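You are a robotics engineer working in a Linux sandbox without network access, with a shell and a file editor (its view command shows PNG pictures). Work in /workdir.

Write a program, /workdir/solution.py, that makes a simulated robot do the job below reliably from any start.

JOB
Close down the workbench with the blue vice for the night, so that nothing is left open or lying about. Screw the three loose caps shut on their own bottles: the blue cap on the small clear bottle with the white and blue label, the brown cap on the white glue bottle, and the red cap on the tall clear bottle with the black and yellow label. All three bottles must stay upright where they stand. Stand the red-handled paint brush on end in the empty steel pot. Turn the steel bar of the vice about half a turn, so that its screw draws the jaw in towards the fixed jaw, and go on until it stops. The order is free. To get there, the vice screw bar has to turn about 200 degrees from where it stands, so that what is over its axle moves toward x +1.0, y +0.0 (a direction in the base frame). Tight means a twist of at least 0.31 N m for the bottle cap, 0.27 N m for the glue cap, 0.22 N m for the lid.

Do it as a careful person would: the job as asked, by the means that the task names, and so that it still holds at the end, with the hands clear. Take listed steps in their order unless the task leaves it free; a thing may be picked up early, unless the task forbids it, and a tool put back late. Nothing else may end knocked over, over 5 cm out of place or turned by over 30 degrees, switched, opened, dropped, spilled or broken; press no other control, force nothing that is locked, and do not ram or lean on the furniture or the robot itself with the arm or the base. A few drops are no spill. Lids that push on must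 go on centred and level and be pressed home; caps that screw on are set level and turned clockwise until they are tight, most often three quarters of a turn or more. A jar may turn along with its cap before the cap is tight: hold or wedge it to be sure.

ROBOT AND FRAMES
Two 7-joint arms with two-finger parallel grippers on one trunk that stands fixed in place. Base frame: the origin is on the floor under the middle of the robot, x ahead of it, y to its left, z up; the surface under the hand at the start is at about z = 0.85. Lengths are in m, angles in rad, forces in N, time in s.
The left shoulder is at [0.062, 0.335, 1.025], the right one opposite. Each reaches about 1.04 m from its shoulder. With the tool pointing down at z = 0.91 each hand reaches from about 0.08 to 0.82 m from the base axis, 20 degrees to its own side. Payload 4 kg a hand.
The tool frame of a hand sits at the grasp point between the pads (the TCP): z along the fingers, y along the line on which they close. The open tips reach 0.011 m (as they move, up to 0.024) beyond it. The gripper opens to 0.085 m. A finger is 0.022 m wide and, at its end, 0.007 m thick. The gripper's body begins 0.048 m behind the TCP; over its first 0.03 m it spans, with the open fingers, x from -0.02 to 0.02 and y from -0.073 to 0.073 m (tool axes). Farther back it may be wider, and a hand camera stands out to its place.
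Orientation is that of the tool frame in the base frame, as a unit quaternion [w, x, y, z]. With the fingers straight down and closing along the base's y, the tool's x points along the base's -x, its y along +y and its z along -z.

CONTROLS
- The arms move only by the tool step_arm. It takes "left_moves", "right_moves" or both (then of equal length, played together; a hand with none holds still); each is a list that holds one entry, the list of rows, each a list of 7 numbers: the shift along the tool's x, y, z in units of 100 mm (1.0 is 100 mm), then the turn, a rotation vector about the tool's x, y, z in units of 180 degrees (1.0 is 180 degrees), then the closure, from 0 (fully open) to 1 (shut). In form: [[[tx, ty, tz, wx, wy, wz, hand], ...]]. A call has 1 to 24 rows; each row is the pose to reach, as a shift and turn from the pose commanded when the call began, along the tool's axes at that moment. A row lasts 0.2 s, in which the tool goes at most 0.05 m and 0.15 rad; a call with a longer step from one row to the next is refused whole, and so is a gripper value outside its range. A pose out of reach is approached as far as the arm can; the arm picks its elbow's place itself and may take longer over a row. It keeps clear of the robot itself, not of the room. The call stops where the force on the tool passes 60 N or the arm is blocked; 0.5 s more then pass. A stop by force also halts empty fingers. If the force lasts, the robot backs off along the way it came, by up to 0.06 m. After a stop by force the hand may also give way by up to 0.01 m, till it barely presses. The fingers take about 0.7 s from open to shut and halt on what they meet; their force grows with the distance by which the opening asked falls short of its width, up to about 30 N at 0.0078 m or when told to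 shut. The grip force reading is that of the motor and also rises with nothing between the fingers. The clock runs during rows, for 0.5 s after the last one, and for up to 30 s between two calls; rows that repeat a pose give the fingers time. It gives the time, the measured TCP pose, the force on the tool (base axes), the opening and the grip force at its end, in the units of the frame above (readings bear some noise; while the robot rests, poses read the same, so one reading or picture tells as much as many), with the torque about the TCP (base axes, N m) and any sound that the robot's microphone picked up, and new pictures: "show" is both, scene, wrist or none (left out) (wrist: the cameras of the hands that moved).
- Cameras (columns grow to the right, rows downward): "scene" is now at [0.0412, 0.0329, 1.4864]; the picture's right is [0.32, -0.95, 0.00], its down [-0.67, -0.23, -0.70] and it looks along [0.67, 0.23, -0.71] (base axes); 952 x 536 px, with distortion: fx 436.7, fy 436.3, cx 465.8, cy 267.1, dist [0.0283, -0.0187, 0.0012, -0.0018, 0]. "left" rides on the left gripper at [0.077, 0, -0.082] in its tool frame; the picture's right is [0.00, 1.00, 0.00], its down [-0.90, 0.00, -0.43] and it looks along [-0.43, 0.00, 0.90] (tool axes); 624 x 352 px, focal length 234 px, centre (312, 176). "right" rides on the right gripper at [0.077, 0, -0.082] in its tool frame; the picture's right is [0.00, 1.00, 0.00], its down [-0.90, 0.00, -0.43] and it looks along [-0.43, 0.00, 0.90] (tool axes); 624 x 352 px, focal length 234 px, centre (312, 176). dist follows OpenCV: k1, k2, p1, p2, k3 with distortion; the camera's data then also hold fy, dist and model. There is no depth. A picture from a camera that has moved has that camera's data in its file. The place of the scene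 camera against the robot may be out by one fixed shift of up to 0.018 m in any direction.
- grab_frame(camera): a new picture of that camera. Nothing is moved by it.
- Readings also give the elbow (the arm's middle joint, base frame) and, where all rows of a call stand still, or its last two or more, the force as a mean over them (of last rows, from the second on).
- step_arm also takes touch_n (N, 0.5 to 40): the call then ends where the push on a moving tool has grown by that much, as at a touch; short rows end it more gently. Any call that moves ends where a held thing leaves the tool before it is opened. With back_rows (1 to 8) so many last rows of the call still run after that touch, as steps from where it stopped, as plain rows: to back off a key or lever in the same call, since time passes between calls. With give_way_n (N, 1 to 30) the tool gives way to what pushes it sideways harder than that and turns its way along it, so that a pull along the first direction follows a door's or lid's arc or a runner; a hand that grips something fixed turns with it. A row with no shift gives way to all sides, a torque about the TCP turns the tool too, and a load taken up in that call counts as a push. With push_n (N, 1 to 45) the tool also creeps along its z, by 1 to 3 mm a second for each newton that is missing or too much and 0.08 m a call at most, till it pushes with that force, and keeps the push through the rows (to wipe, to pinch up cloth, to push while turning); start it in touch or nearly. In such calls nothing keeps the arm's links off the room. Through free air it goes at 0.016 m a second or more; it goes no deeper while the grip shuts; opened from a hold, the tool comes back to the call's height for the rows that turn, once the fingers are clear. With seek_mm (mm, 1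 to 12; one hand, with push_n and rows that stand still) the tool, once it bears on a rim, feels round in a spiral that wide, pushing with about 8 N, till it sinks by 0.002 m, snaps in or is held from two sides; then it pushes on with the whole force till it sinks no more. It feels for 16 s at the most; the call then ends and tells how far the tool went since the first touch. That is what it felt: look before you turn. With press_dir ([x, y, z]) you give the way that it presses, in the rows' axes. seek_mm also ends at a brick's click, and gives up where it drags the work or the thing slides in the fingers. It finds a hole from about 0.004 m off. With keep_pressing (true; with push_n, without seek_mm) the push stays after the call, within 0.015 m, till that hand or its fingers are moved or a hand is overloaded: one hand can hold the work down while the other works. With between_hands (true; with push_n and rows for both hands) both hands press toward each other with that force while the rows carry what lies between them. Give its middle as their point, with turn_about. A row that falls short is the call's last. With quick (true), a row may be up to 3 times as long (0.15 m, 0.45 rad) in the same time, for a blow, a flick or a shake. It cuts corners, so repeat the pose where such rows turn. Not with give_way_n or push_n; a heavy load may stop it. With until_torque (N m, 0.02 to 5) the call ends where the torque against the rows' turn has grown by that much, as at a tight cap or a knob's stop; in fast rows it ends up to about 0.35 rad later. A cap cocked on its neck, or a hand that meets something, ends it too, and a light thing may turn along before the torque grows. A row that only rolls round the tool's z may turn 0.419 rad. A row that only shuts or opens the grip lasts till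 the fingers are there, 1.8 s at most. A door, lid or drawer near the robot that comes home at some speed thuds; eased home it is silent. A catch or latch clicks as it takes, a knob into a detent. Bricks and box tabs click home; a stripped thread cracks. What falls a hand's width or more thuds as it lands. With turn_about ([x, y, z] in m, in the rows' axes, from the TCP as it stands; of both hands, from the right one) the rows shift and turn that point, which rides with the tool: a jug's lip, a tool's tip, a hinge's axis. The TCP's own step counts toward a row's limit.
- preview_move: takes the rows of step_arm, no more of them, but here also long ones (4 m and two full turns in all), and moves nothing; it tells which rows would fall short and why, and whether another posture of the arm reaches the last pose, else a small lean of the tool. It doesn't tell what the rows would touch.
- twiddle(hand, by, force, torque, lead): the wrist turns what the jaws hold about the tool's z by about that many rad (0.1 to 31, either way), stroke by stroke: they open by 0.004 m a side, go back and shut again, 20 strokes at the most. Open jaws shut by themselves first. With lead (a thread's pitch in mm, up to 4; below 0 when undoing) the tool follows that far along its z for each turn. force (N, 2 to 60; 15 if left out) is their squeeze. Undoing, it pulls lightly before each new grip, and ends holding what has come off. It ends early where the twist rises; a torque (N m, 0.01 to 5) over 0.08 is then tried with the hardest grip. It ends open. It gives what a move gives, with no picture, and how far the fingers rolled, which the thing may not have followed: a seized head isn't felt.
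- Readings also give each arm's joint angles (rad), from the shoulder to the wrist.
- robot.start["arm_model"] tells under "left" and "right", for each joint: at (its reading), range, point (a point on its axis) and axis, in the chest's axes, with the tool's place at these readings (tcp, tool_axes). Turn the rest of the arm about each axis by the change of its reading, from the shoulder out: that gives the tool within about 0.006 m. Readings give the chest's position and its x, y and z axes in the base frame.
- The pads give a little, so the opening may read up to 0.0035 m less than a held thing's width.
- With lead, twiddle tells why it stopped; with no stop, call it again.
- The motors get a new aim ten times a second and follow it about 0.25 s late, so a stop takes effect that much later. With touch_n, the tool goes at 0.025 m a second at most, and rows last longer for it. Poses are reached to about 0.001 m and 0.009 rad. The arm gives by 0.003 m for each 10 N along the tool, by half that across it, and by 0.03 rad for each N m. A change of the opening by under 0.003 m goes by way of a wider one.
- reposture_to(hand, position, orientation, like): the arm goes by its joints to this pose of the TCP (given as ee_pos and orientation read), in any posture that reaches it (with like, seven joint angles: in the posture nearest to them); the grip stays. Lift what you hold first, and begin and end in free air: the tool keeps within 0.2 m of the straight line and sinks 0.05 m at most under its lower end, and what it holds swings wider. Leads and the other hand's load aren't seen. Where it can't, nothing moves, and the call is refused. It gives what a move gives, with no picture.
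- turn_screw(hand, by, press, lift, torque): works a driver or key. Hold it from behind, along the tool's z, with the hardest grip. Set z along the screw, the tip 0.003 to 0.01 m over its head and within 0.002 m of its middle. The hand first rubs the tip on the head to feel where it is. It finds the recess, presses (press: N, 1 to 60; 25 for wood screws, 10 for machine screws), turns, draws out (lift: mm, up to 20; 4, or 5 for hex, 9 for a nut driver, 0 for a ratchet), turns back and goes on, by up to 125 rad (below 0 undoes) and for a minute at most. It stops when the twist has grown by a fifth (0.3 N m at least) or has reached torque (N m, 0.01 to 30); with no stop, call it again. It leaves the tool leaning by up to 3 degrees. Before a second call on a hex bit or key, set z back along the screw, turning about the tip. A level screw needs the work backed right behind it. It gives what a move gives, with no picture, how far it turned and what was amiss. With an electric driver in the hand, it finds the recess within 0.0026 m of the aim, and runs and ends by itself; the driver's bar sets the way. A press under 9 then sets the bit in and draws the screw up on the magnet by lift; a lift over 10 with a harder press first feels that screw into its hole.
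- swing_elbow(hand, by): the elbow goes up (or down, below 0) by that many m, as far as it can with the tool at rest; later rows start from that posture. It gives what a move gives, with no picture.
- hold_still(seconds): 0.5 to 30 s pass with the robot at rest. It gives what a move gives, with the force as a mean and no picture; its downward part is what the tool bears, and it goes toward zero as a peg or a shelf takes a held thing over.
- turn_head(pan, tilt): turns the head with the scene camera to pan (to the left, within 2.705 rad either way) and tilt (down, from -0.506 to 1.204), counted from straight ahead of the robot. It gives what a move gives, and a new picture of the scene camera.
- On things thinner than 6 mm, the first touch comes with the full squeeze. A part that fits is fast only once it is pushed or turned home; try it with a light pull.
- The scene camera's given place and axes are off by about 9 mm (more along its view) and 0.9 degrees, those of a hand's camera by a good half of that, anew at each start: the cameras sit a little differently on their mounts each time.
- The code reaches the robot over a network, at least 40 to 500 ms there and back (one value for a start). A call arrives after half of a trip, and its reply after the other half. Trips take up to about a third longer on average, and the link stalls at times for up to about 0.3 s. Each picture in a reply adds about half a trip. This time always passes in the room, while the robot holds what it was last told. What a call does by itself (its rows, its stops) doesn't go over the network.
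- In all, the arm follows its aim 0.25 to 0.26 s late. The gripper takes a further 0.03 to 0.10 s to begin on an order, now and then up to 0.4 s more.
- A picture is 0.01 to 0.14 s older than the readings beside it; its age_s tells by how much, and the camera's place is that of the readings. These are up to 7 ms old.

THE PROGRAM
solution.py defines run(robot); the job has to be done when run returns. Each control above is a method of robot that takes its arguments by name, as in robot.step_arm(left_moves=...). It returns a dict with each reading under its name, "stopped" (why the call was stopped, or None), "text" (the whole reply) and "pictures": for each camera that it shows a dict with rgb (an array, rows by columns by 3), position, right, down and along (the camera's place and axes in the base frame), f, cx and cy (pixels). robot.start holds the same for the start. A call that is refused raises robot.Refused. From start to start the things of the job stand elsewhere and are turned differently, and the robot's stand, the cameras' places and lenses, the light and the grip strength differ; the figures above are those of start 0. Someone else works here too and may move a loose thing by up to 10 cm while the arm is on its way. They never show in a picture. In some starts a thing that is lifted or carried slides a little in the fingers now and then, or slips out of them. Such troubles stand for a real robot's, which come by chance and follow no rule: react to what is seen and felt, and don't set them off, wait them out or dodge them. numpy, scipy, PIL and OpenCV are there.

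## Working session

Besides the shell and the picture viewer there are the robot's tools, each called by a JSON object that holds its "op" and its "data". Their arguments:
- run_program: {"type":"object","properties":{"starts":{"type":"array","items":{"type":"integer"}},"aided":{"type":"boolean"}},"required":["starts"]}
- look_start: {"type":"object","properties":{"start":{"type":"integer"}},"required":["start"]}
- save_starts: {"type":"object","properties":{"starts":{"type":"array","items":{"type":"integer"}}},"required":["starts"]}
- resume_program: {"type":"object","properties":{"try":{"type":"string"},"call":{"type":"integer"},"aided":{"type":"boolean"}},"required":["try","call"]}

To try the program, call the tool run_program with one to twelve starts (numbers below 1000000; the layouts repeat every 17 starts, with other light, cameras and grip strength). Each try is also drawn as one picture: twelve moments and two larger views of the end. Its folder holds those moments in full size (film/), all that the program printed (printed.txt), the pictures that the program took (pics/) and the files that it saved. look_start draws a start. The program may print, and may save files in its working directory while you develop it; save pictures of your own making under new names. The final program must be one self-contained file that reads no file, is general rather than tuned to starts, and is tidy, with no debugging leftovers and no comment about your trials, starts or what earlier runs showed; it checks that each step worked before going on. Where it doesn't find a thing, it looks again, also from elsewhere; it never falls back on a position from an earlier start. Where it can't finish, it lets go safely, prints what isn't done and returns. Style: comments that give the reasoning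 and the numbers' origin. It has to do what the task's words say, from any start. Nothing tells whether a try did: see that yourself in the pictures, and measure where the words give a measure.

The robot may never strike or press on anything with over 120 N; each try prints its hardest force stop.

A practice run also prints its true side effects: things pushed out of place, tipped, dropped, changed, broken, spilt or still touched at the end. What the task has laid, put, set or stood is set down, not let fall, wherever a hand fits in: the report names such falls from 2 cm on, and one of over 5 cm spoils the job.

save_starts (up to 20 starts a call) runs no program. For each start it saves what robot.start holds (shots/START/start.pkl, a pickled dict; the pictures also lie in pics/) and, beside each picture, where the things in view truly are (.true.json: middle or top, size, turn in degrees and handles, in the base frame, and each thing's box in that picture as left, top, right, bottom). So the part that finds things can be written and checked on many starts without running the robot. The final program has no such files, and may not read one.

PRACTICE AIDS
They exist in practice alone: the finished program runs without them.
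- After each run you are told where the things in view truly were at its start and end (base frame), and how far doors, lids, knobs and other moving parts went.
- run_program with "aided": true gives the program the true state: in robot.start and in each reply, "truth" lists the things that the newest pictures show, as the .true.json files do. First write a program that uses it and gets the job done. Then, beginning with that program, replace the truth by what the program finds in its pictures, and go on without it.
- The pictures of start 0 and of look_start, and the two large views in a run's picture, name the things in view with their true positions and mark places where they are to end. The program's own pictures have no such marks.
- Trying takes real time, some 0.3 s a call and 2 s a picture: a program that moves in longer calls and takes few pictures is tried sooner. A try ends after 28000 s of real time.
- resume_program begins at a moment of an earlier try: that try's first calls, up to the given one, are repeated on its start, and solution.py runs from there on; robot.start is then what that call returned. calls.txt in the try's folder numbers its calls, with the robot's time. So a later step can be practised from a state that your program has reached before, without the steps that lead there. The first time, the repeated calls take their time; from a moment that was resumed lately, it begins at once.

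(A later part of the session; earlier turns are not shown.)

```bash
cd /workdir/dev; cat arm.py; cat eyes.py
```

```text
from plan import *

# ------------------------------------------------------------------ moving the arms

ROW_SHIFT, ROW_TURN = 0.04, 0.13  # a row may take 0.05 m and 0.15 rad; the rest is room for lag
MOST_ROWS = 24


class Trouble(Exception):
    """A step did not work out; the job it belongs to is begun again from a safe state."""


class Arm:
    """One arm: its latest readings, what it holds, and its moves, all given in the base frame."""

    def __init__(self, body, side):
        self.body, self.room, self.side = body, body.room, side
        start = body.robot.start
        self.chain = Chain(start["arm_model"][side], np.array(start["chest position"]), start["chest axes"])
        self.opening = FULL_OPEN  # as asked; width is what the fingers read
        self.holds, self.style, self.release = None, None, FULL_OPEN  # what, how, and the opening that frees it
        self.load, self.source = (), None  # for a held thing that is loose: balls in tool axes, and where it lay
        self.retreat = []  # poses that lead back out of the present approach
        # At home it is high up in front of its shoulder: out of the head camera's way, its own camera on the bench.
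        self.home = np.array([0.15 if side == "left" else -0.3, -0.3, 0, 1.2, 0, 1.5, 0])
        self.parked = arm_balls(self.chain, self.home, hand_balls(FULL_OPEN))
        self.goal, self.shunned = self.home, []  # the posture last aimed for, and those that led to trouble

    def read(self, reply):
        self.p, self.q, quaternion, self.force, self.moment, self.width = (
            np.array(reply[f"{self.side}_{key}"], float)
            for key in ("ee_pos", "joint angles", "orientation", "ft_force", "moment", "grip_width"))
        self.rot = Rotation.from_quat(np.roll(quaternion, -1)).as_matrix()

    @property
    def other(self):
        return self.body.arms[self.body.arms[0] is self]

    @property
    def hand(self):
        return hand_balls(float(np.clip(self.width, 0, FULL_OPEN)), self.load)

    @property
    def balls(self):
        return arm_balls(self.chain, self.q, self.hand)

    def is_at(self, q):
        return np.linalg.norm(self.chain.forward(q)[0] - self.p) < 0.005 and np.abs(q - self.q).max() < 0.25

    def play(self, poses, opening=None, **options):
        """Runs through poses and tells why it was stopped, if it was.

        Rows count from the commanded pose, which friction keeps up to 2 mm from the true one. Giving
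        them as differences from the measured pose keeps that error from adding up.
        """
        self.opening = self.opening if opening is None else opening
        for first in range(0, len(poses), MOST_ROWS):
            rows = [[*self.rot.T @ (p - self.p) * 10, *rotvec(self.rot.T @ rot) / np.pi, 1 - self.opening / FULL_OPEN]
                    for p, rot in poses[first:first + MOST_ROWS]]
            reply = self.body.call("step_arm", **{self.side + "_moves": [np.array(rows).tolist()]}, **options)
            if reply["stopped"]:
                return reply["stopped"]
        return None

    def go(self, *poses, step=ROW_SHIFT, **options):
        """Straight lines from pose to pose."""
        rows, (p0, rot0) = [], (self.p, self.rot)
        for p, rot in poses:
            spin = rotvec(rot @ rot0.T)
            count = int(max(np.linalg.norm(p - p0) / step, np.linalg.norm(spin) / ROW_TURN)) + 1
            rows += [(p0 + (p - p0) * s, turn(spin * s) @ rot0) for s in np.arange(1, count + 1) / count]
            p0, rot0 = p, rot
        return self.play(rows, **options)

    def shift(self, by, **options):
        return self.go((self.p + by, self.rot), **options)

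    def trim(self, p, rot, within=0.0005):
        """Takes out what friction leaves of a move, and insists that the pose was reached."""
        for _ in range(4):
            if np.linalg.norm(p - self.p) < within and np.linalg.norm(rotvec(rot @ self.rot.T)) < 0.012:
                return
            if np.linalg.norm(p - self.p) > 0.012 or self.go((p, rot)):
                break
        if np.linalg.norm(p - self.p) > within + 0.002:
            raise Trouble(f"the {self.side} hand did not get to its place")

    def approach(self, *poses, within=0.0005):
        """Goes in among the things, ready to stop at a touch."""
        if self.go(*poses, touch_n=10):
            raise Trouble(f"the {self.side} hand met something on its way in")
        self.trim(*poses[-1], within)

    def rest(self, rows=2, **options):
        """Stands still; the force is then read as a mean."""
        return self.play([(self.p, self.rot)] * rows, **options)

    def grip(self, opening):
        self.rest(1, opening=float(np.clip(opening, 0, FULL_OPEN)))

    def let_go(self):
        self.grip(self.release)
        self.holds, self.load = None, ()

    def twist(self, centre):
        """Torque on the hand about the upright line through centre."""
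        return self.moment[2] + np.cross(self.p - centre, self.force)[2]

    def back_out(self):
        if self.retreat:
            self.go(*self.retreat)
        self.retreat = []

    def swing(self, goal):
        """One straight joint move. The controller refuses wide arcs, and some long moves with a load: those go in parts."""
        share = 1.0
        for _ in range(30):
            stage = self.q + share * (goal - self.q)
            p, rot = self.chain.forward(stage)[:2]
            quaternion = np.roll(Rotation.from_matrix(rot).as_quat(), 1)
            try:
                reply = self.body.call("reposture_to", hand=self.side, position=p.tolist(),
                                       orientation=quaternion.tolist(), like=stage.tolist())
            except Trouble:
                if np.abs(stage - self.q).max() < 0.12:
                    break
                share /= 2
                continue
            if reply["stopped"]:
                raise Trouble(f"the {self.side} arm was stopped on its way: {reply['stopped']}")
            if share == 1:
                return
            share = min(4 * share, 1)
        raise Trouble(f"the controller finds no way for the {self.side} arm")

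    def travel(self, goal):
        """Takes the arm to a posture, round the things and the other arm."""
        self.back_out()
        self.goal = goal
        if self.is_at(goal):
            return
        way = Way(self.chain, self.room, self.q, goal, self.hand, self.other.balls, len(self.shunned)).find()
        if way is None:
            raise Trouble(f"no free way for the {self.side} arm")
        for q in way:
            self.swing(q)

    def park(self):
        self.travel(self.home)


class Body:
    """The robot with its two arms, which every reply brings up to date."""

    def __init__(self, robot, room):
        self.robot, self.room = robot, room
        self.arms = [Arm(self, "left"), Arm(self, "right")]
        self.note(robot.start)

    def note(self, reply):
        self.reply = reply
        for arm in self.arms:
            arm.read(reply)
        return reply

    def call(self, control, **arguments):
        try:
            return self.note(getattr(self.robot, control)(**arguments))
        except self.robot.Refused as refusal:
            raise Trouble(f"{control} was refused: {refusal}") from None
from contextlib import suppress
from functools import partial
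from find import *

# ------------------------------------------------------------------ looking

MOVE_RANGE = 0.12  # someone may move a thing by 0.1 m

# Views round the bench: the arm, where it looks (u, v), its heading against the bench, and its lean.
# They overlap, and differ enough in direction to tell a camera's shift from its turn.
TOUR = [("right", 0.20, 0.08, 0.0, 25), ("right", 0.64, 0.24, 0.3, 45), ("right", 0.28, 0.50, 1.2, 45),
        ("left", 0.20, 0.40, 0.0, 25), ("left", 0.64, 0.36, -0.2, 45), ("left", 0.33, 0.08, -1.0, 45)]


class Missing(Trouble):
    """A thing cannot be found from anywhere, so another attempt would be in vain."""


class Eyes:
    """Keeps the room up to date from the three cameras."""

    def __init__(self, body):
        self.body, self.room = body, body.room
        pictures = body.robot.start["pictures"]
        self.cameras = {arm.side: Camera(pictures[arm.side], arm) for arm in body.arms}
        self.cameras["scene"] = Camera(pictures["scene"])
        self.lost = set()  # things that are not where the room has them; those places are still kept clear

    def views(self, reply, held=None):
        balls = np.vstack([arm.balls if arm.holds != held else arm_balls(arm.chain, arm.q, hand_balls(arm.width))
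                           for arm in self.body.arms])
        return [View(self.cameras[name], picture, balls) for name, picture in reply["pictures"].items()]

    def look(self, *cameras, held=None):
        """New views, from all cameras if none is named; held is a thing in the hand that is to be seen."""
        return [view for name in cameras or self.cameras for view in self.views(self.body.robot.grab_frame(camera=name), held)]

    def look_at(self, arm, target, distance, name=None, heading=None, lean=45):
        """Moves a free hand to where it sees target; gives its view, or none if it cannot get there."""
        options = view_options(arm, self.room, target, distance, name)
        if len(options):
            worth = merit(options, arm) - np.abs(options.lean - np.radians(lean)) - np.abs(options.distance / distance - 1)
            worth -= np.abs(wrap(options.yaw - heading)) if heading is not None else 0
            with suppress(Trouble):
                arm.travel(options.q[worth.argmax()])
                return self.look(arm.side)
        return []

    def tour(self):
        """Views from all round the bench, taken from above everything on it."""
        origin, axes = self.room.frame("vice")
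        views, self.room.unknown = [], True
        for arm in self.body.arms[::-1]:
            if arm.holds:
                continue
            with suppress(Trouble):
                if not arm.other.holds:
                    arm.other.park()
            for side, u, v, heading, lean in TOUR:
                if side == arm.side:
                    views += self.look_at(arm, origin + axes @ (u, v, 0), 0.53, None, self.room.at["vice"][2] + heading, lean)
            with suppress(Trouble):
                arm.park()
        self.room.unknown = False
        return views + self.look()

    def find_vice(self, views):
        """The vice gives the bench's place. The cameras do not agree yet, so each view is searched by itself.

        The job has the top of the bar move ahead, which leaves less than half a turn for the vice's heading.
        """
        tries = spread((0.7, 0.02), (0.9, 0.02), (1.4, 0.17)) + (0.45, 0, 0)
        origin, axes = standing(tries)
        blue = origin[:, None] + np.array([(0, 0.04, 0.08), (0, 0.13, 0.08), (0.06, 0.14, 0.013), (-0.06, 0.14, 0.013)]) @ np.swapaxes(axes, 1, 2)
        place, score = max((search(Match(LOOKS["vice"], [view]), tries[np.argsort(-view.tint("blue", blue).sum(-1))[:2000]], 0.02)
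                            for view in views), key=lambda found: found[1])
        if score > LOOKS["vice"].sure:
            self.room.at["vice"] = place

    def survey(self):
        """Finds the bench, learns how the cameras sit, and finds the things."""
        self.find_vice(self.views(self.body.reply))
        views = [view for view in self.views(self.body.reply) if view.camera.arm]
        for pan in (0.0, -0.8, 0.8):
            if "vice" not in self.room.at:
                for arm in self.body.arms:
                    arm.park()
                self.find_vice(self.views(self.body.call("turn_head", pan=pan, tilt=0.85)) + self.look("left", "right"))
        if "vice" not in self.room.at:
            raise Missing("the vice is nowhere to be seen")
        # The head stays like this from now on, so that one correction covers all of its camera's errors.
        origin, axes = self.room.frame("vice")
        x, y, z = origin + axes @ (0.2, 0.28, 0) - HEAD[:3]
        self.body.call("turn_head", pan=float(np.arctan2(y, x)), tilt=float(np.arctan2(-z, np.hypot(x, y))))
        views += self.tour()
        for camera in self.cameras.values():
            camera.measure_wood([view for view in views if view.camera is camera], self.room)
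        calibrate(views, self.room)
        tries = self.room.at["vice"] + spread((0.04, 0.01), (0.04, 0.01), (0.12, 0.06))
        self.room.at["vice"] = search(Match(LOOKS["vice"], views), tries, 0.01)[0]
        for name in list(LOOKS)[1:]:
            self.hunt(name, views)

    def match(self, name, views):
        return Match((SHUT_LOOKS if name in self.room.turned else LOOKS)[name], views, occluders(self.room, name))

    def confirm(self, name, views, span=0.012, share=1.0, slack=0.0):
        """Looks for a thing close to its place, which is brought up to date if it is off by more than slack."""
        place, pose, lie = self.room.at[name], standing, self.room.lie.get(name, UPRIGHT)
        if abs(lie[2, 2]) < 0.5:
            place, pose = np.append(place, np.arctan2(lie[1, 2], lie[0, 2])), partial(rolling, CAPS[name])
        tries = place + spread((span, 0.004), (span, 0.004), (0.2, 0.1))[:, :len(place)]
        place, score = search(self.match(name, views), np.unique(tries, axis=0), 0.004, pose)
        if score > share * LOOKS[name].sure and np.linalg.norm(place[:2] - self.room.at[name][:2]) >= slack:
            self.enter(name, place, lie)
        return score > share * LOOKS[name].sure

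    def hunt(self, name, views, within=np.inf):
        """Looks for a thing all over the bench, or within a distance of its last place."""
        points = bench_grid(self.room, 0.006).reshape(-1, 3)
        if within < np.inf:
            points = points[np.linalg.norm(points[:, :2] - self.room.at[name][:2], axis=1) < within]
        # Not inside another thing: the brown dot on the tin's lid, for one, would pass for a cap.
        low = np.column_stack([points + 0.008 * Z, np.full(len(points), 0.004)])[:, None]
        points = points[self.room.gap(low, ignore=(name, "bench", "clutter", *self.lost)) > 0]
        match, best = self.match(name, views), []
        if name != "brush":
            best.append(search(match, points[:, :2], 0.006))
        if name == "brush" or name in CAPS:
            # Long things are tried at every heading, but only where their colour shows most.
            colour = COLOURS[int(match.look.rows[0, 13])]
            points = points[np.argsort(-sum(view.tint(colour, points + 0.01 * Z) for view in views))[:500]]
            tries = np.array([(x, y, yaw) for x, y, _ in points for yaw in np.arange(-np.pi, np.pi, np.pi / 20)])
            place, score = search(match, tries, 0.006, partial(rolling, CAPS[name]) if name in CAPS else standing)
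            best.append((place, score - 0.03 * (name in CAPS)))  # one more number to fit with gains about that much
        place, score = max(best, key=lambda found: found[1])
        if score > match.look.sure:
            self.enter(name, place)
        return score > match.look.sure

    def enter(self, name, place, lie=UPRIGHT):
        if name in CAPS and len(place) > 2:
            # From the side both ends of a cap look alike: what was believed of them stands.
            reverse = about(Z, place[2])[:, 0] @ self.room.lie[name][:, 2] < 0
            place, lie = place[:2], about(Z, place[2] + np.pi * reverse) @ ON_SIDE
        if name in CAPS:
            self.room.lie[name] = lie
        self.room.at[name] = place
        self.lost.discard(name)

    def glance(self):
        """Checks that the loose things are still where they were, and follows those that are not.

        From this far a fit is good to about 5 mm, so smaller changes are not taken over.
        """
        views = self.look()
        for name in set(self.room.at) - {"vice"} - self.lost - ({"pot"} if self.room.brush_in_pot else set()):
            in_sight = self.match(name, views).tally(*standing(self.room.at[name][None]), 0.0)[1][0] > 0.8
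            if in_sight and not self.confirm(name, views, slack=0.005) and not self.hunt(name, views, MOVE_RANGE):
                if not self.confirm(name, views, share=0.6, slack=np.inf):
                    self.lost.add(name)

    def knows(self, name):
        return name in self.room.at and name not in self.lost

    def require(self, name):
        if not (self.knows(name) or self.hunt(name, self.look()) or self.hunt(name, self.tour())):
            raise Missing(f"the {name} is nowhere to be seen")

    def hollow(self, name, view):
        """How much darker a standing cap's top is within than at its edge, as a logarithm.

        A closed end is evenly lit. An open one is a rim, 2 mm wide, round a shade half as bright.
        """
        cap = CAPS[name]
        rings = (cap.radius - np.arange(0.0005, 0.008, 0.0005))[:, None, None] * circle(24)
        points = np.append(self.room.at[name], BENCH_Z + cap.height) + rings
        light = sample(np.log(view.rgb.max(-1) + np.float32(8)), view.project(points))
        return np.median(light[1:5].max(0) - np.median(light[8:], 0))

    def pinpoint(self, arm, name):
        """Finds a thing that a hand is about to reach, with the other cameras' help if its own is not enough."""
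        views = self.look(arm.side)
        if self.confirm(name, views):
            if name in CAPS and abs(self.room.lie[name][2, 2]) > 0.5:
                self.room.lie[name] = UPSIDE_DOWN if self.hollow(name, views[0]) > 0.35 else UPRIGHT
            return True
        views += self.look("scene", arm.other.side)
        if self.confirm(name, views) or self.hunt(name, views, MOVE_RANGE):
            return True
        if arm.other.is_at(arm.other.home):
            views += self.look_at(arm.other, np.append(self.room.at[name][:2], BENCH_Z + 0.05), 0.4, name)
            arm.other.park()
        if self.confirm(name, views) or self.hunt(name, views, MOVE_RANGE) or self.confirm(name, views, share=0.6):
            return True
        self.lost.add(name)
        return False

    def in_hand(self, arm, cameras, origin, axes, tries, step):
        """Where a held thing is, given where the grip ought to have left it, in tool axes; None if it is not seen.

        It may have slid along the pads (x, z), swung between them, and turned about its own z axis.
        The grip is known better than one picture can tell, so it stands unless it fits clearly worse.
        """
        pivot = (tip_reach(arm.width) - PAD_INSET) * Z

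        def in_tool(x):
            swing = about(Y, x[:, 2:3].sum(-1)) @ about(axes[:, 2], x[:, 3:].sum(-1))
            return pivot + x[:, :2] @ (X, Z) + swing @ (origin - pivot), swing @ axes

        def pose(x):
            origins, frames = in_tool(x)
            return arm.p + origins @ arm.rot.T, arm.rot @ frames

        match = Match(LOOKS[arm.holds], self.look(*cameras, held=arm.holds))
        x, score = search(match, tries, step, pose, doubt=4.0)
        if match.score(*pose(0 * x[None]), 0.002)[0] > 0.8 * score:
            x = 0 * x
        return [part[0] for part in in_tool(x[None])] if score > 0.7 * match.look.sure else None

    def held_cap(self, arm):
        """The middle of the held cap's rim in tool axes, or None."""
        rot = attitude(0.0, *arm.style)
        rim = -cap_pose(CAPS[arm.holds], np.zeros(3), rot, arm.style[0]) @ rot
        seen = self.in_hand(arm, [arm.side], rim, rot.T, spread((0.008, 0.002), (0.008, 0.002)), 0.002)
        return seen and seen[0]

    def held_brush(self, arm):
        """The end of the held brush's bristles and its direction, in tool axes, or None."""
        p, rot = brush_pose(np.zeros(3), arm.style[0], 0.0, *arm.style[1:])
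        tries = spread((0.012, 0.006), (0.012, 0.006), (1.5, 0.1), (0.3, 0.1))
        seen = self.in_hand(arm, [], (BENCH_Z * Z - p) @ rot, rot.T, tries, 0.006)
        return seen and (seen[0] + seen[1] @ (BRUSH_HALF, 0, 0.006), seen[1][:, 0])

    def capped(self, name):
        """Whether a bottle's cap is on its neck, between resting on the thread and a turn further down."""
        bottle = BOTTLES[name]
        rim = np.append(self.room.at[name], BENCH_Z + bottle.top - CAPS[bottle.cap].sink - 0.002)
        match = Match(LOOKS[bottle.cap], self.look(), occluders(self.room, name))
        origins = rim + spread((0.004, 0.002), (0.004, 0.002), (0.002, 0.002))
        return match.score(origins, UPRIGHT, 0.002).max() > 0.7 * match.look.sure

    def potted(self):
        """Whether the brush's handle stands out of the pot; it may lean on the rim."""
        def pose(x):
            lean = turn(np.column_stack([x[:, 2:], np.zeros(len(x))]))
            return np.column_stack([x[:, :2], np.zeros(len(x))]) + mouth - POT_HEIGHT * lean[:, :, 2], lean

        mouth = np.append(self.room.at["pot"], BENCH_Z + POT_HEIGHT)
        match = Match(HANDLE_LOOK, self.look(), occluders(self.room, "pot"))
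        return search(match, spread(*[(0.021, 0.007)] * 2, *[(0.5, 0.1)] * 2), 0.007, pose)[1] > match.look.sure

    def bar_angle(self, arm):
        """How far the bar is from level, up to half a turn, counted from its end that points along the bench."""
        origin, axes = self.room.frame("vice")
        angle, drawn = (spread((np.pi / 2, 0.02), (0.004, 0.002)) + (np.pi / 2, 0.001)).T
        origins = origin + AXLE_Z * Z + np.outer(drawn, axes[:, 1])
        scores = Match(BAR_LOOK, self.look(arm.side)).score(origins, axes @ about(Y, np.pi / 2 - angle), 0.003)
        if scores.max() < BAR_LOOK.sure:
            raise Trouble("the vice's bar cannot be made out")
        return angle[scores.argmax()]
```

```bash
cd /workdir/dev; cat jobs.py
```

```text
from functools import partial
from eyes import *

# ------------------------------------------------------------------ the work

PITCH = 0.004  # of the caps' threads
FREE_TURN = np.radians(215)  # a cap needs three quarters of a turn, and starts to bite some 30 degrees before
TWIST_MARGIN = 0.17  # over what counts as tight: six times the noise of the torque reading
EMPTY = 0.006  # fingers that are shut further hold nothing
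MOVED = 0.008  # a plan's clearances still hold for a thing that is found this near
TRIES = 8


class Moved(Trouble):
    """A thing is somewhere else than planned; what the hands hold is still good."""


class Work:
    """The five jobs. Each begins from whatever an earlier attempt has left, and raises Trouble when it must stop."""

    def __init__(self, robot):
        self.room = Room()
        self.body = Body(robot, self.room)
        self.arms = self.body.arms
        self.eyes = Eyes(self.body)
        self.bar_turned = 0.0

    # Steps that the jobs share

    def holding(self, name):
        return next((arm for arm in self.arms if arm.holds == name), None)

    def sight(self, arm, name):
        """Looks at a thing from close by: it may have been moved while the arm was on its way."""
        place, lie = self.room.at[name], self.room.lie.get(name, UPRIGHT)
        if not self.eyes.pinpoint(arm, name):
            raise Moved(f"the {name} is no longer where it was")
        change = self.room.at[name] - place
        turned = np.abs(wrap(change[2:])).sum() + np.linalg.norm((self.room.lie.get(name, lie) - lie)[:, 2])
        if np.linalg.norm(change[:2]) > MOVED or turned > 0.15:
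            raise Moved(f"the {name} is not quite as it was seen before")

    def take(self, arm, name, width):
        """Shuts the fingers on a thing of about that width. The pads give by up to 3.5 mm."""
        opening = arm.opening
        arm.grip(0.0)
        if not -0.0055 < arm.width - width < 0.004:
            arm.grip(opening)
            raise Trouble(f"the fingers did not shut properly on the {name}")
        arm.holds, arm.release = name, opening

    def check_grip(self, arm):
        if arm.width < EMPTY:
            raise Trouble(f"the {arm.holds} has slipped out of the fingers")

    def carry_to(self, arm, goal):
        self.check_grip(arm)
        arm.travel(goal)
        self.check_grip(arm)

    def lower(self, arm, p, rot, force=4):
        """Goes straight down to 3 mm over p, then on until it bears; tells how high over p that was."""
        if not arm.go((p + 0.012 * Z, rot), (p + 0.003 * Z, rot), touch_n=force):
            arm.trim(p + 0.003 * Z, rot)
            arm.go((p - 0.006 * Z, rot), step=0.002, touch_n=force)
        self.check_grip(arm)
        return arm.p[2] - p[2]

    def stand_clear(self):
        """Lets go of what stands by itself and backs out, the upper hand first. A loose load is kept."""
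        for arm in sorted(self.arms, key=lambda arm: -arm.p[2]):
            if arm.holds and (not len(arm.load) or arm.width < EMPTY):
                arm.let_go()
            arm.back_out()
        for arm in sorted(self.arms, key=lambda arm: -arm.p[2]):
            if not arm.holds:
                arm.park()

    def empty_hands(self):
        self.stand_clear()
        for arm in self.arms:
            if arm.holds == "brush":
                self.lay_brush(arm)
            elif arm.holds:
                self.lay_cap(arm)

    # Caps

    def fetch_cap(self, arm, name, pick):
        cap = CAPS[name]
        arm.grip(2 * cap.radius + CAP_PLAY)
        arm.travel(pick.end)
        for share in (0.35, 0.0):
            self.sight(arm, name)
            rim, axes = self.room.cap_frame(name)
            rot = axes @ attitude(pick.yaw, pick.lean, pick.roll)
            p = cap_pose(cap, rim, rot, pick.lean, axes[:, 2])
            arm.retreat = [backed(p, rot)]
            arm.approach(backed(p, rot, share), within=0.0005 + 0.004 * share)
        self.take(arm, name, 2 * cap.radius)
        pick.p, pick.rot = p, rot
        arm.source = Plan(place=self.room.at.pop(name), lie=axes, pose=pick)
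        middle = (rim + cap.height / 2 * axes[:, 2] - arm.p) @ arm.rot
        arm.load, arm.style = [(*middle, cap.radius + 0.003)], (pick.lean, pick.roll)
        arm.retreat.insert(0, (p + 0.008 * Z, rot))
        arm.back_out()
        self.check_grip(arm)

    def lay_cap(self, arm, onward=None):
        """Sets the held cap down on a free spot, or else where it came from."""
        name = arm.holds
        lay = plan_lay(arm, self.room, name, arm.style, onward) or arm.source
        self.carry_to(arm, lay.pose.end)
        arm.retreat = [backed(lay.pose.p, lay.pose.rot)]
        if self.lower(arm, lay.pose.p, lay.pose.rot) > 0.014:  # no cap can have slid that far and still be held
            raise Trouble(f"the {name} met something above the bench")
        arm.let_go()
        self.eyes.enter(name, lay.place, lay.lie)
        self.stand_clear()

    def ready_cap(self, name):
        """Plans the two grips on a bottle and, unless its cap sits on it already, gets that in hand.

        A cap that is tipped over, or lies too near something for the lean that its bottle calls for, is
        first picked up in some other way and laid down again: three such moves cover both.
        """
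        cap, loose, onward = BOTTLES[name].cap, name not in self.room.turned, None
        for _ in range(4):
            turner = self.holding(cap)
            if turner:
                plan = turner.style[0] < np.pi / 2 and plan_bottle(self.arms, self.room, name, turner=turner, grip=turner.style)
                if plan:
                    return plan
                self.lay_cap(turner, onward)
            if not loose or self.room.lie[cap][2, 2] > 0.5:
                plan = plan_bottle(self.arms, self.room, name, fetch=loose)
                if plan:
                    break
                onward = loose and plan_bottle(self.arms, self.room, name)
                if not onward:
                    raise Trouble(f"no pair of grips reaches the {name} and its cap")
            move = plan_move(self.arms, self.room, cap, onward)
            if move is None:
                raise Trouble(f"the {cap} cannot be reached")
            self.fetch_cap(move.arm, cap, move.pick)
        else:
            raise Trouble(f"the {cap} cannot be taken in a way that suits its bottle")
        if loose:
            picks = pick_options(plan.turner, self.room, cap, [plan.turn.lean], plan.holder.balls)
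            picks = picks[picks.roll == plan.turn.roll]
            if not len(picks):
                raise Trouble(f"the {cap} cannot be reached")
            worth = merit(picks, plan.turner) - 0.08 * travel(picks.end, plan.turn.end)
            self.fetch_cap(plan.turner, cap, picks[worth.argmax()])
        return plan

    def hold_bottle(self, arm, name, hold):
        """The bench's friction takes a third of the twist at most, so the other hand holds the bottle."""
        bottle = BOTTLES[name]
        arm.grip(FULL_OPEN)
        arm.travel(hold.end)
        self.sight(arm, name)
        p = hold_pose(bottle, self.room.at[name], hold.rot, hold.height, hold.inset)
        arm.retreat = [(p - (bottle.radius + 0.05) * hold.rot[:, 2], hold.rot)]
        arm.approach((p - (bottle.radius + 0.012) * hold.rot[:, 2], hold.rot), within=0.001)
        arm.approach((p, hold.rot))
        self.take(arm, name, 2 * bottle.radius)

    def seat_cap(self, arm, name, rot):
        """Lowers the held cap over the neck; gives the place of its rim's middle there."""
        bottle = BOTTLES[name]
        sink, top = CAPS[bottle.cap].sink, np.append(self.room.at[name], BENCH_Z + bottle.top)
        self.check_grip(arm)
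        rim = self.eyes.held_cap(arm)
        if rim is None:
            raise Trouble(f"the {bottle.cap} is not properly in the fingers")
        p = top - rot @ rim
        arm.retreat = [(p + 0.005 * Z, rot), backed(p + 0.005 * Z, rot)]
        arm.go((p + 0.012 * Z, rot), touch_n=6)
        arm.approach((p + 0.002 * Z, rot), within=0.0003)
        arm.go((p - (sink + 0.005) * Z, rot), step=0.002, touch_n=5)
        if p[2] - arm.p[2] < sink - 0.003:
            # The neck has about 1 mm of play; a cap that rests on its rim is felt into place.
            arm.rest(4, push_n=8, seek_mm=4, press_dir=(-Z @ arm.rot).tolist())
            arm.shift(0.0005 * max(arm.force[2] - 2, 0) * Z)  # both arms give 0.3 mm a newton: ease off
        depth = p[2] - arm.p[2]
        if depth < sink - 0.003 or arm.width < 0.02:
            raise Trouble(f"the {bottle.cap} did not go over the neck")
        # The thread holds the cap from now on.
        arm.load, self.room.turned[name] = (), 0.0
        return arm.p + arm.rot @ rim

    def screw_cap(self, plan, name, centre):
        """Clockwise strokes about the upright through centre, until the twist is well over what is asked."""
        arm, bottle, start = plan.turner, BOTTLES[name], plan.turn
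        cap = CAPS[bottle.cap]
        seat = centre[2] + PITCH * self.room.turned[name] / (2 * np.pi)
        done, firm = 0.0, 0.0

        def arc(angle, lead=0.0):
            count = int(abs(angle) / ROW_TURN) + 1
            return [(centre + about(Z, a) @ (arm.p - centre) + lead * a / (2 * np.pi) * Z, about(Z, a) @ arm.rot)
                    for a in angle * np.arange(1, count + 1) / count]

        while self.room.turned[name] < 3 * np.pi:
            rim = np.append(centre[:2], seat - PITCH * self.room.turned[name] / (2 * np.pi))
            p = cap_pose(cap, rim, start.rot, start.lean)
            over = p + (cap.sink + 0.005) * Z
            if not arm.holds:
                arm.retreat = [(over, start.rot), backed(over, start.rot)]
                arm.trim(p, start.rot, within=0.0008)
                self.take(arm, bottle.cap, 2 * cap.radius)
                done = 0.0
            # Small steps once the cap bites: its twist grows by 0.02 N m a degree, and a stop comes late.
            twist = arm.twist(centre)
            quick = FREE_TURN - self.room.turned[name] if twist < 0.12 else 0.0
            angle = min(max(quick, np.radians(3.5 if twist > bottle.tight else 6)), plan.stroke - done)
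            before = arm.rot
            arm.play(arc(-angle, PITCH), **({"until_torque": 0.3} if angle > 0.2 else {}))
            gained = -rotvec(arm.rot @ before.T)[2]
            done += max(gained, 0.02)
            self.room.turned[name] += gained
            over = arm.p + (cap.sink + 0.005) * Z
            arm.retreat = [(over, arm.rot), backed(over, arm.rot)]
            twist = arm.twist(centre)
            # Weak fingers slide on the cap before the margin is reached, at a twist that stays as it is.
            firm = firm + angle if twist > bottle.tight + 0.06 else 0.0
            if twist > bottle.tight + TWIST_MARGIN or firm > 0.45:
                if self.room.turned[name] < np.pi:
                    raise Trouble(f"the {bottle.cap} jams after {np.degrees(self.room.turned[name]):.0f} degrees")
                return
            if done > plan.stroke - 0.03:
                arm.let_go()
                arm.play(arc(rotvec(start.rot @ arm.rot.T)[2]))
        raise Trouble(f"the {bottle.cap} does not get tight")

    def close_bottle(self, name):
        bottle = BOTTLES[name]
        cap = CAPS[bottle.cap]
        self.eyes.require(name)
        if not self.holding(bottle.cap):
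            # After a mishap the cap may be on the neck or off it, whatever was meant.
            if not self.eyes.knows(bottle.cap) and self.eyes.capped(name):
                self.room.turned.setdefault(name, 0.0)
                self.room.at.pop(bottle.cap, None)
            else:
                self.eyes.require(bottle.cap)
                self.room.turned.pop(name, None)
        plan = self.ready_cap(name)
        turner = plan.turner
        if turner.holds:
            self.carry_to(turner, plan.turn.end)
        else:
            turner.grip(2 * cap.radius + CAP_PLAY)
            turner.travel(plan.turn.end)
        self.sight(turner, name)
        self.hold_bottle(plan.holder, name, plan.hold)
        # The grip may have drawn the bottle aside a little. That shows best from above, if the cap is not in the way.
        self.eyes.confirm(name, self.eyes.look(turner.side), span=0.004)
        if turner.holds:
            centre = self.seat_cap(turner, name, plan.turn.rot)
        else:
            sunk = cap.sink + PITCH * min(self.room.turned[name] / (2 * np.pi), 0.75)
            centre = np.append(self.room.at[name], BENCH_Z + bottle.top - sunk)
            p = cap_pose(cap, centre, plan.turn.rot, plan.turn.lean)
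            turner.retreat = [(p + 0.02 * Z, plan.turn.rot), backed(p + 0.02 * Z, plan.turn.rot)]
            turner.approach(turner.retreat[0], (p, plan.turn.rot))
        self.screw_cap(plan, name, centre)
        for arm in (turner, plan.holder):
            arm.let_go()
            arm.back_out()
        if not self.eyes.capped(name):
            raise Trouble(f"the {bottle.cap} does not sit right on the {name}")

    # The vice

    def push_bar(self, arm, rot, first):
        """Pushes the bar's end that stands at angle first on its way; tells whether the screw stopped it."""
        begin = min(first + 0.25, BAR_SWEEP[0] + 0.1)
        arm.go(bar_pose(self.room, rot, begin, 0.13 - bar_track(begin)[1]))
        arm.retreat = [(arm.p, arm.rot)]
        arm.approach(bar_pose(self.room, rot, begin), within=0.001)
        # 14 N at 55 mm is 0.8 N m: far more than the screw's friction, and a gentle end at its stop.
        way = [bar_pose(self.room, rot, angle) for angle in np.arange(begin - 0.15, BAR_SWEEP[1] - 0.1, -0.15)]
        arm.retreat = []
        stopped = arm.play(way, touch_n=14)
        arm.shift(0.02 * Z + 0.004 * self.room.frame("vice")[1][:, 0])
        arm.go(bar_pose(self.room, rot, np.pi / 2, 0.07))
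        return bool(stopped)

    def close_vice(self):
        self.eyes.require("vice")
        for arm, option in plan_vice(self.arms, self.room)[:5]:
            if Way(arm.chain, self.room, arm.q, option.q, hand_balls(0.0), arm.other.balls).find() is not None:
                break
        else:
            raise Trouble("the vice's bar cannot be reached")
        arm.travel(option.q)
        angle = self.eyes.bar_angle(arm)
        arm.grip(0.0)
        for _ in range(4):
            # The two ends look alike: take the one that is in the sweep, well before its end.
            first = (angle - BAR_SWEEP[1] - 0.2) % np.pi + BAR_SWEEP[1] + 0.2
            stopped = self.push_bar(arm, option.rot, first)
            angle = self.eyes.bar_angle(arm)
            gain = (first - angle + 0.15) % np.pi - 0.15
            if not stopped and gain < first - BAR_SWEEP[1] - 2.8:
                gain += np.pi  # a whole sweep is a little more than half a turn
            self.bar_turned += gain
            # The stop is due after about 200 degrees. One that comes sooner must hold against a second push.
            if stopped and self.bar_turned > np.radians(150 if gain < 0.1 else 190):
                return
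        raise Trouble(f"the bar has turned {np.degrees(self.bar_turned):.0f} degrees without coming to its stop")

    # The brush

    def fetch_brush(self, arm, pick):
        arm.grip(brush_opening(pick.grip, pick.skew))
        arm.travel(pick.end)
        for share in (0.4, 0.0):
            self.sight(arm, "brush")
            p, rot = brush_pose(self.room.at["brush"], pick.grip, pick.skew, pick.lean, pick.roll)
            arm.retreat = [backed(p, rot, 1.2)]
            arm.approach(backed(p, rot, share), within=0.0007 + 0.004 * share)
        self.take(arm, "brush", BRUSH_GRIPS[pick.grip, 1])
        del self.room.at["brush"]
        arm.style = (pick.grip, pick.lean, pick.roll)
        arm.load = brush_load(*brush_in_hand(*arm.style))
        arm.retreat.insert(0, (p + 0.015 * Z, rot))
        arm.back_out()

    def brush_as_held(self, arm):
        self.check_grip(arm)
        seen = self.eyes.held_brush(arm)
        if seen is None:
            raise Trouble("the brush is not properly in the fingers")
        arm.load = brush_load(*seen)
        return seen

    def lay_brush(self, arm):
        """Lays the held brush on a free spot, turned so that it can be taken to the pot from there."""
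        grip, lean, roll = arm.style
        for spot, yaw in product(free_spots(self.room, "brush")[:8], self.room.at["vice"][2] + np.arange(8) * np.pi / 4):
            room = self.room.changed("brush", [*spot, yaw])
            origin, axes = room.frame("brush")
            lying = brush_load(origin + axes @ (BRUSH_HALF, 0, 0.006), axes[:, 0])
            if room.gap(lying, ignore=("brush", "bench")) < 0.015 or not room.over_bench(lying[:, :3], 0.03).all():
                continue
            lays = brush_options(arm, room, grip, 0.0, [lean])
            lays = lays[(lays.roll == roll) & (lays.gap > 0.01)]
            onward = plan_brush(self.arms, room) if len(lays) else None
            if onward and onward.direct and onward.pick.skew == 0:
                break
        else:
            raise Trouble("there is no free spot for the brush")
        lay = lays[merit(lays, arm).argmax()]
        self.carry_to(arm, lay.end)
        arm.retreat = [backed(lay.p, lay.rot, 1.2)]
        # A brush that hangs in the fingers touches early; the bench then turns it flat again.
        self.lower(arm, lay.p, lay.rot, force=12)
        arm.let_go()
        self.eyes.enter("brush", room.at["brush"])
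        self.stand_clear()

    def stand_brush(self):
        self.eyes.require("pot")
        arm = self.holding("brush")
        if arm is None and not self.eyes.knows("brush") and self.eyes.potted():
            self.room.brush_in_pot = True
            return
        for _ in range(2):
            if arm is None:
                self.eyes.require("brush")
                plan = plan_brush(self.arms, self.room)
                if plan is None:
                    raise Trouble("the brush cannot be reached")
                arm = plan.arm
                self.fetch_brush(arm, plan.pick)
            stands = pot_options(arm, self.room, *self.brush_as_held(arm), arm.other.balls)
            if len(stands):
                break
            self.lay_brush(arm)
            arm = None
        else:
            raise Trouble("no grip on the brush reaches the pot")
        self.carry_to(arm, stands.end[0])
        self.sight(arm, "pot")
        tip, along = self.brush_as_held(arm)
        rot = turn(np.cross(stands.rot[0] @ along, -Z)) @ stands.rot[0]
        p = np.append(self.room.at["pot"], BENCH_Z + 0.003) - rot @ tip
        arm.retreat = [(p + (POT_HEIGHT + 0.035) * Z, rot)]
        arm.go(arm.retreat[0])
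        arm.approach((p + (POT_HEIGHT + 0.008) * Z, rot), within=0.001)
        if self.lower(arm, p, rot, force=3) > 0.015:
            raise Trouble("the brush met the pot's rim")
        arm.let_go()
        arm.retreat = [(arm.p - 0.04 * rot[:, 2], rot), (arm.p - 0.07 * rot[:, 2] + 0.03 * Z, rot)]
        self.room.brush_in_pot = True
        arm.back_out()
        if not self.eyes.potted():
            self.room.brush_in_pot = False
            raise Trouble("the brush does not stand in the pot")

    def attempt(self, label, job):
        """Tries a job until it is done; tells whether it is."""
        keep = False
        for _ in range(TRIES):
            try:
                self.stand_clear() if keep else self.empty_hands()
                self.eyes.glance()
                job()
                print(f"Done: {label}.")
                return True
            except Trouble as trouble:
                print(f"While {label}: {trouble}.")
                keep = isinstance(trouble, Moved)
                for arm in [] if keep else self.arms:
                    arm.shunned.append(arm.goal)
                if isinstance(trouble, Missing):
                    break
        return False


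def run(robot):
    work = Work(robot)
    # The brush comes after the caps: standing in its pot it would be in the arms' way.
    jobs = {f"closing the {name}": partial(work.close_bottle, name) for name in reversed(BOTTLES)}
    jobs.update({"standing the brush in the pot": work.stand_brush, "closing the vice": work.close_vice})
    try:
        work.eyes.survey()
        for _ in range(2):  # what fails gets a second round, when the others are out of its way
            jobs = {label: job for label, job in jobs.items() if not work.attempt(label, job)}
    except Trouble as trouble:
        print(f"Cannot begin: {trouble}.")
    for _ in range(3):
        with suppress(Trouble):
            work.empty_hands()
            break
    print("Not done: " + ", ".join(jobs) + "." if jobs else "All five jobs are done.")
```

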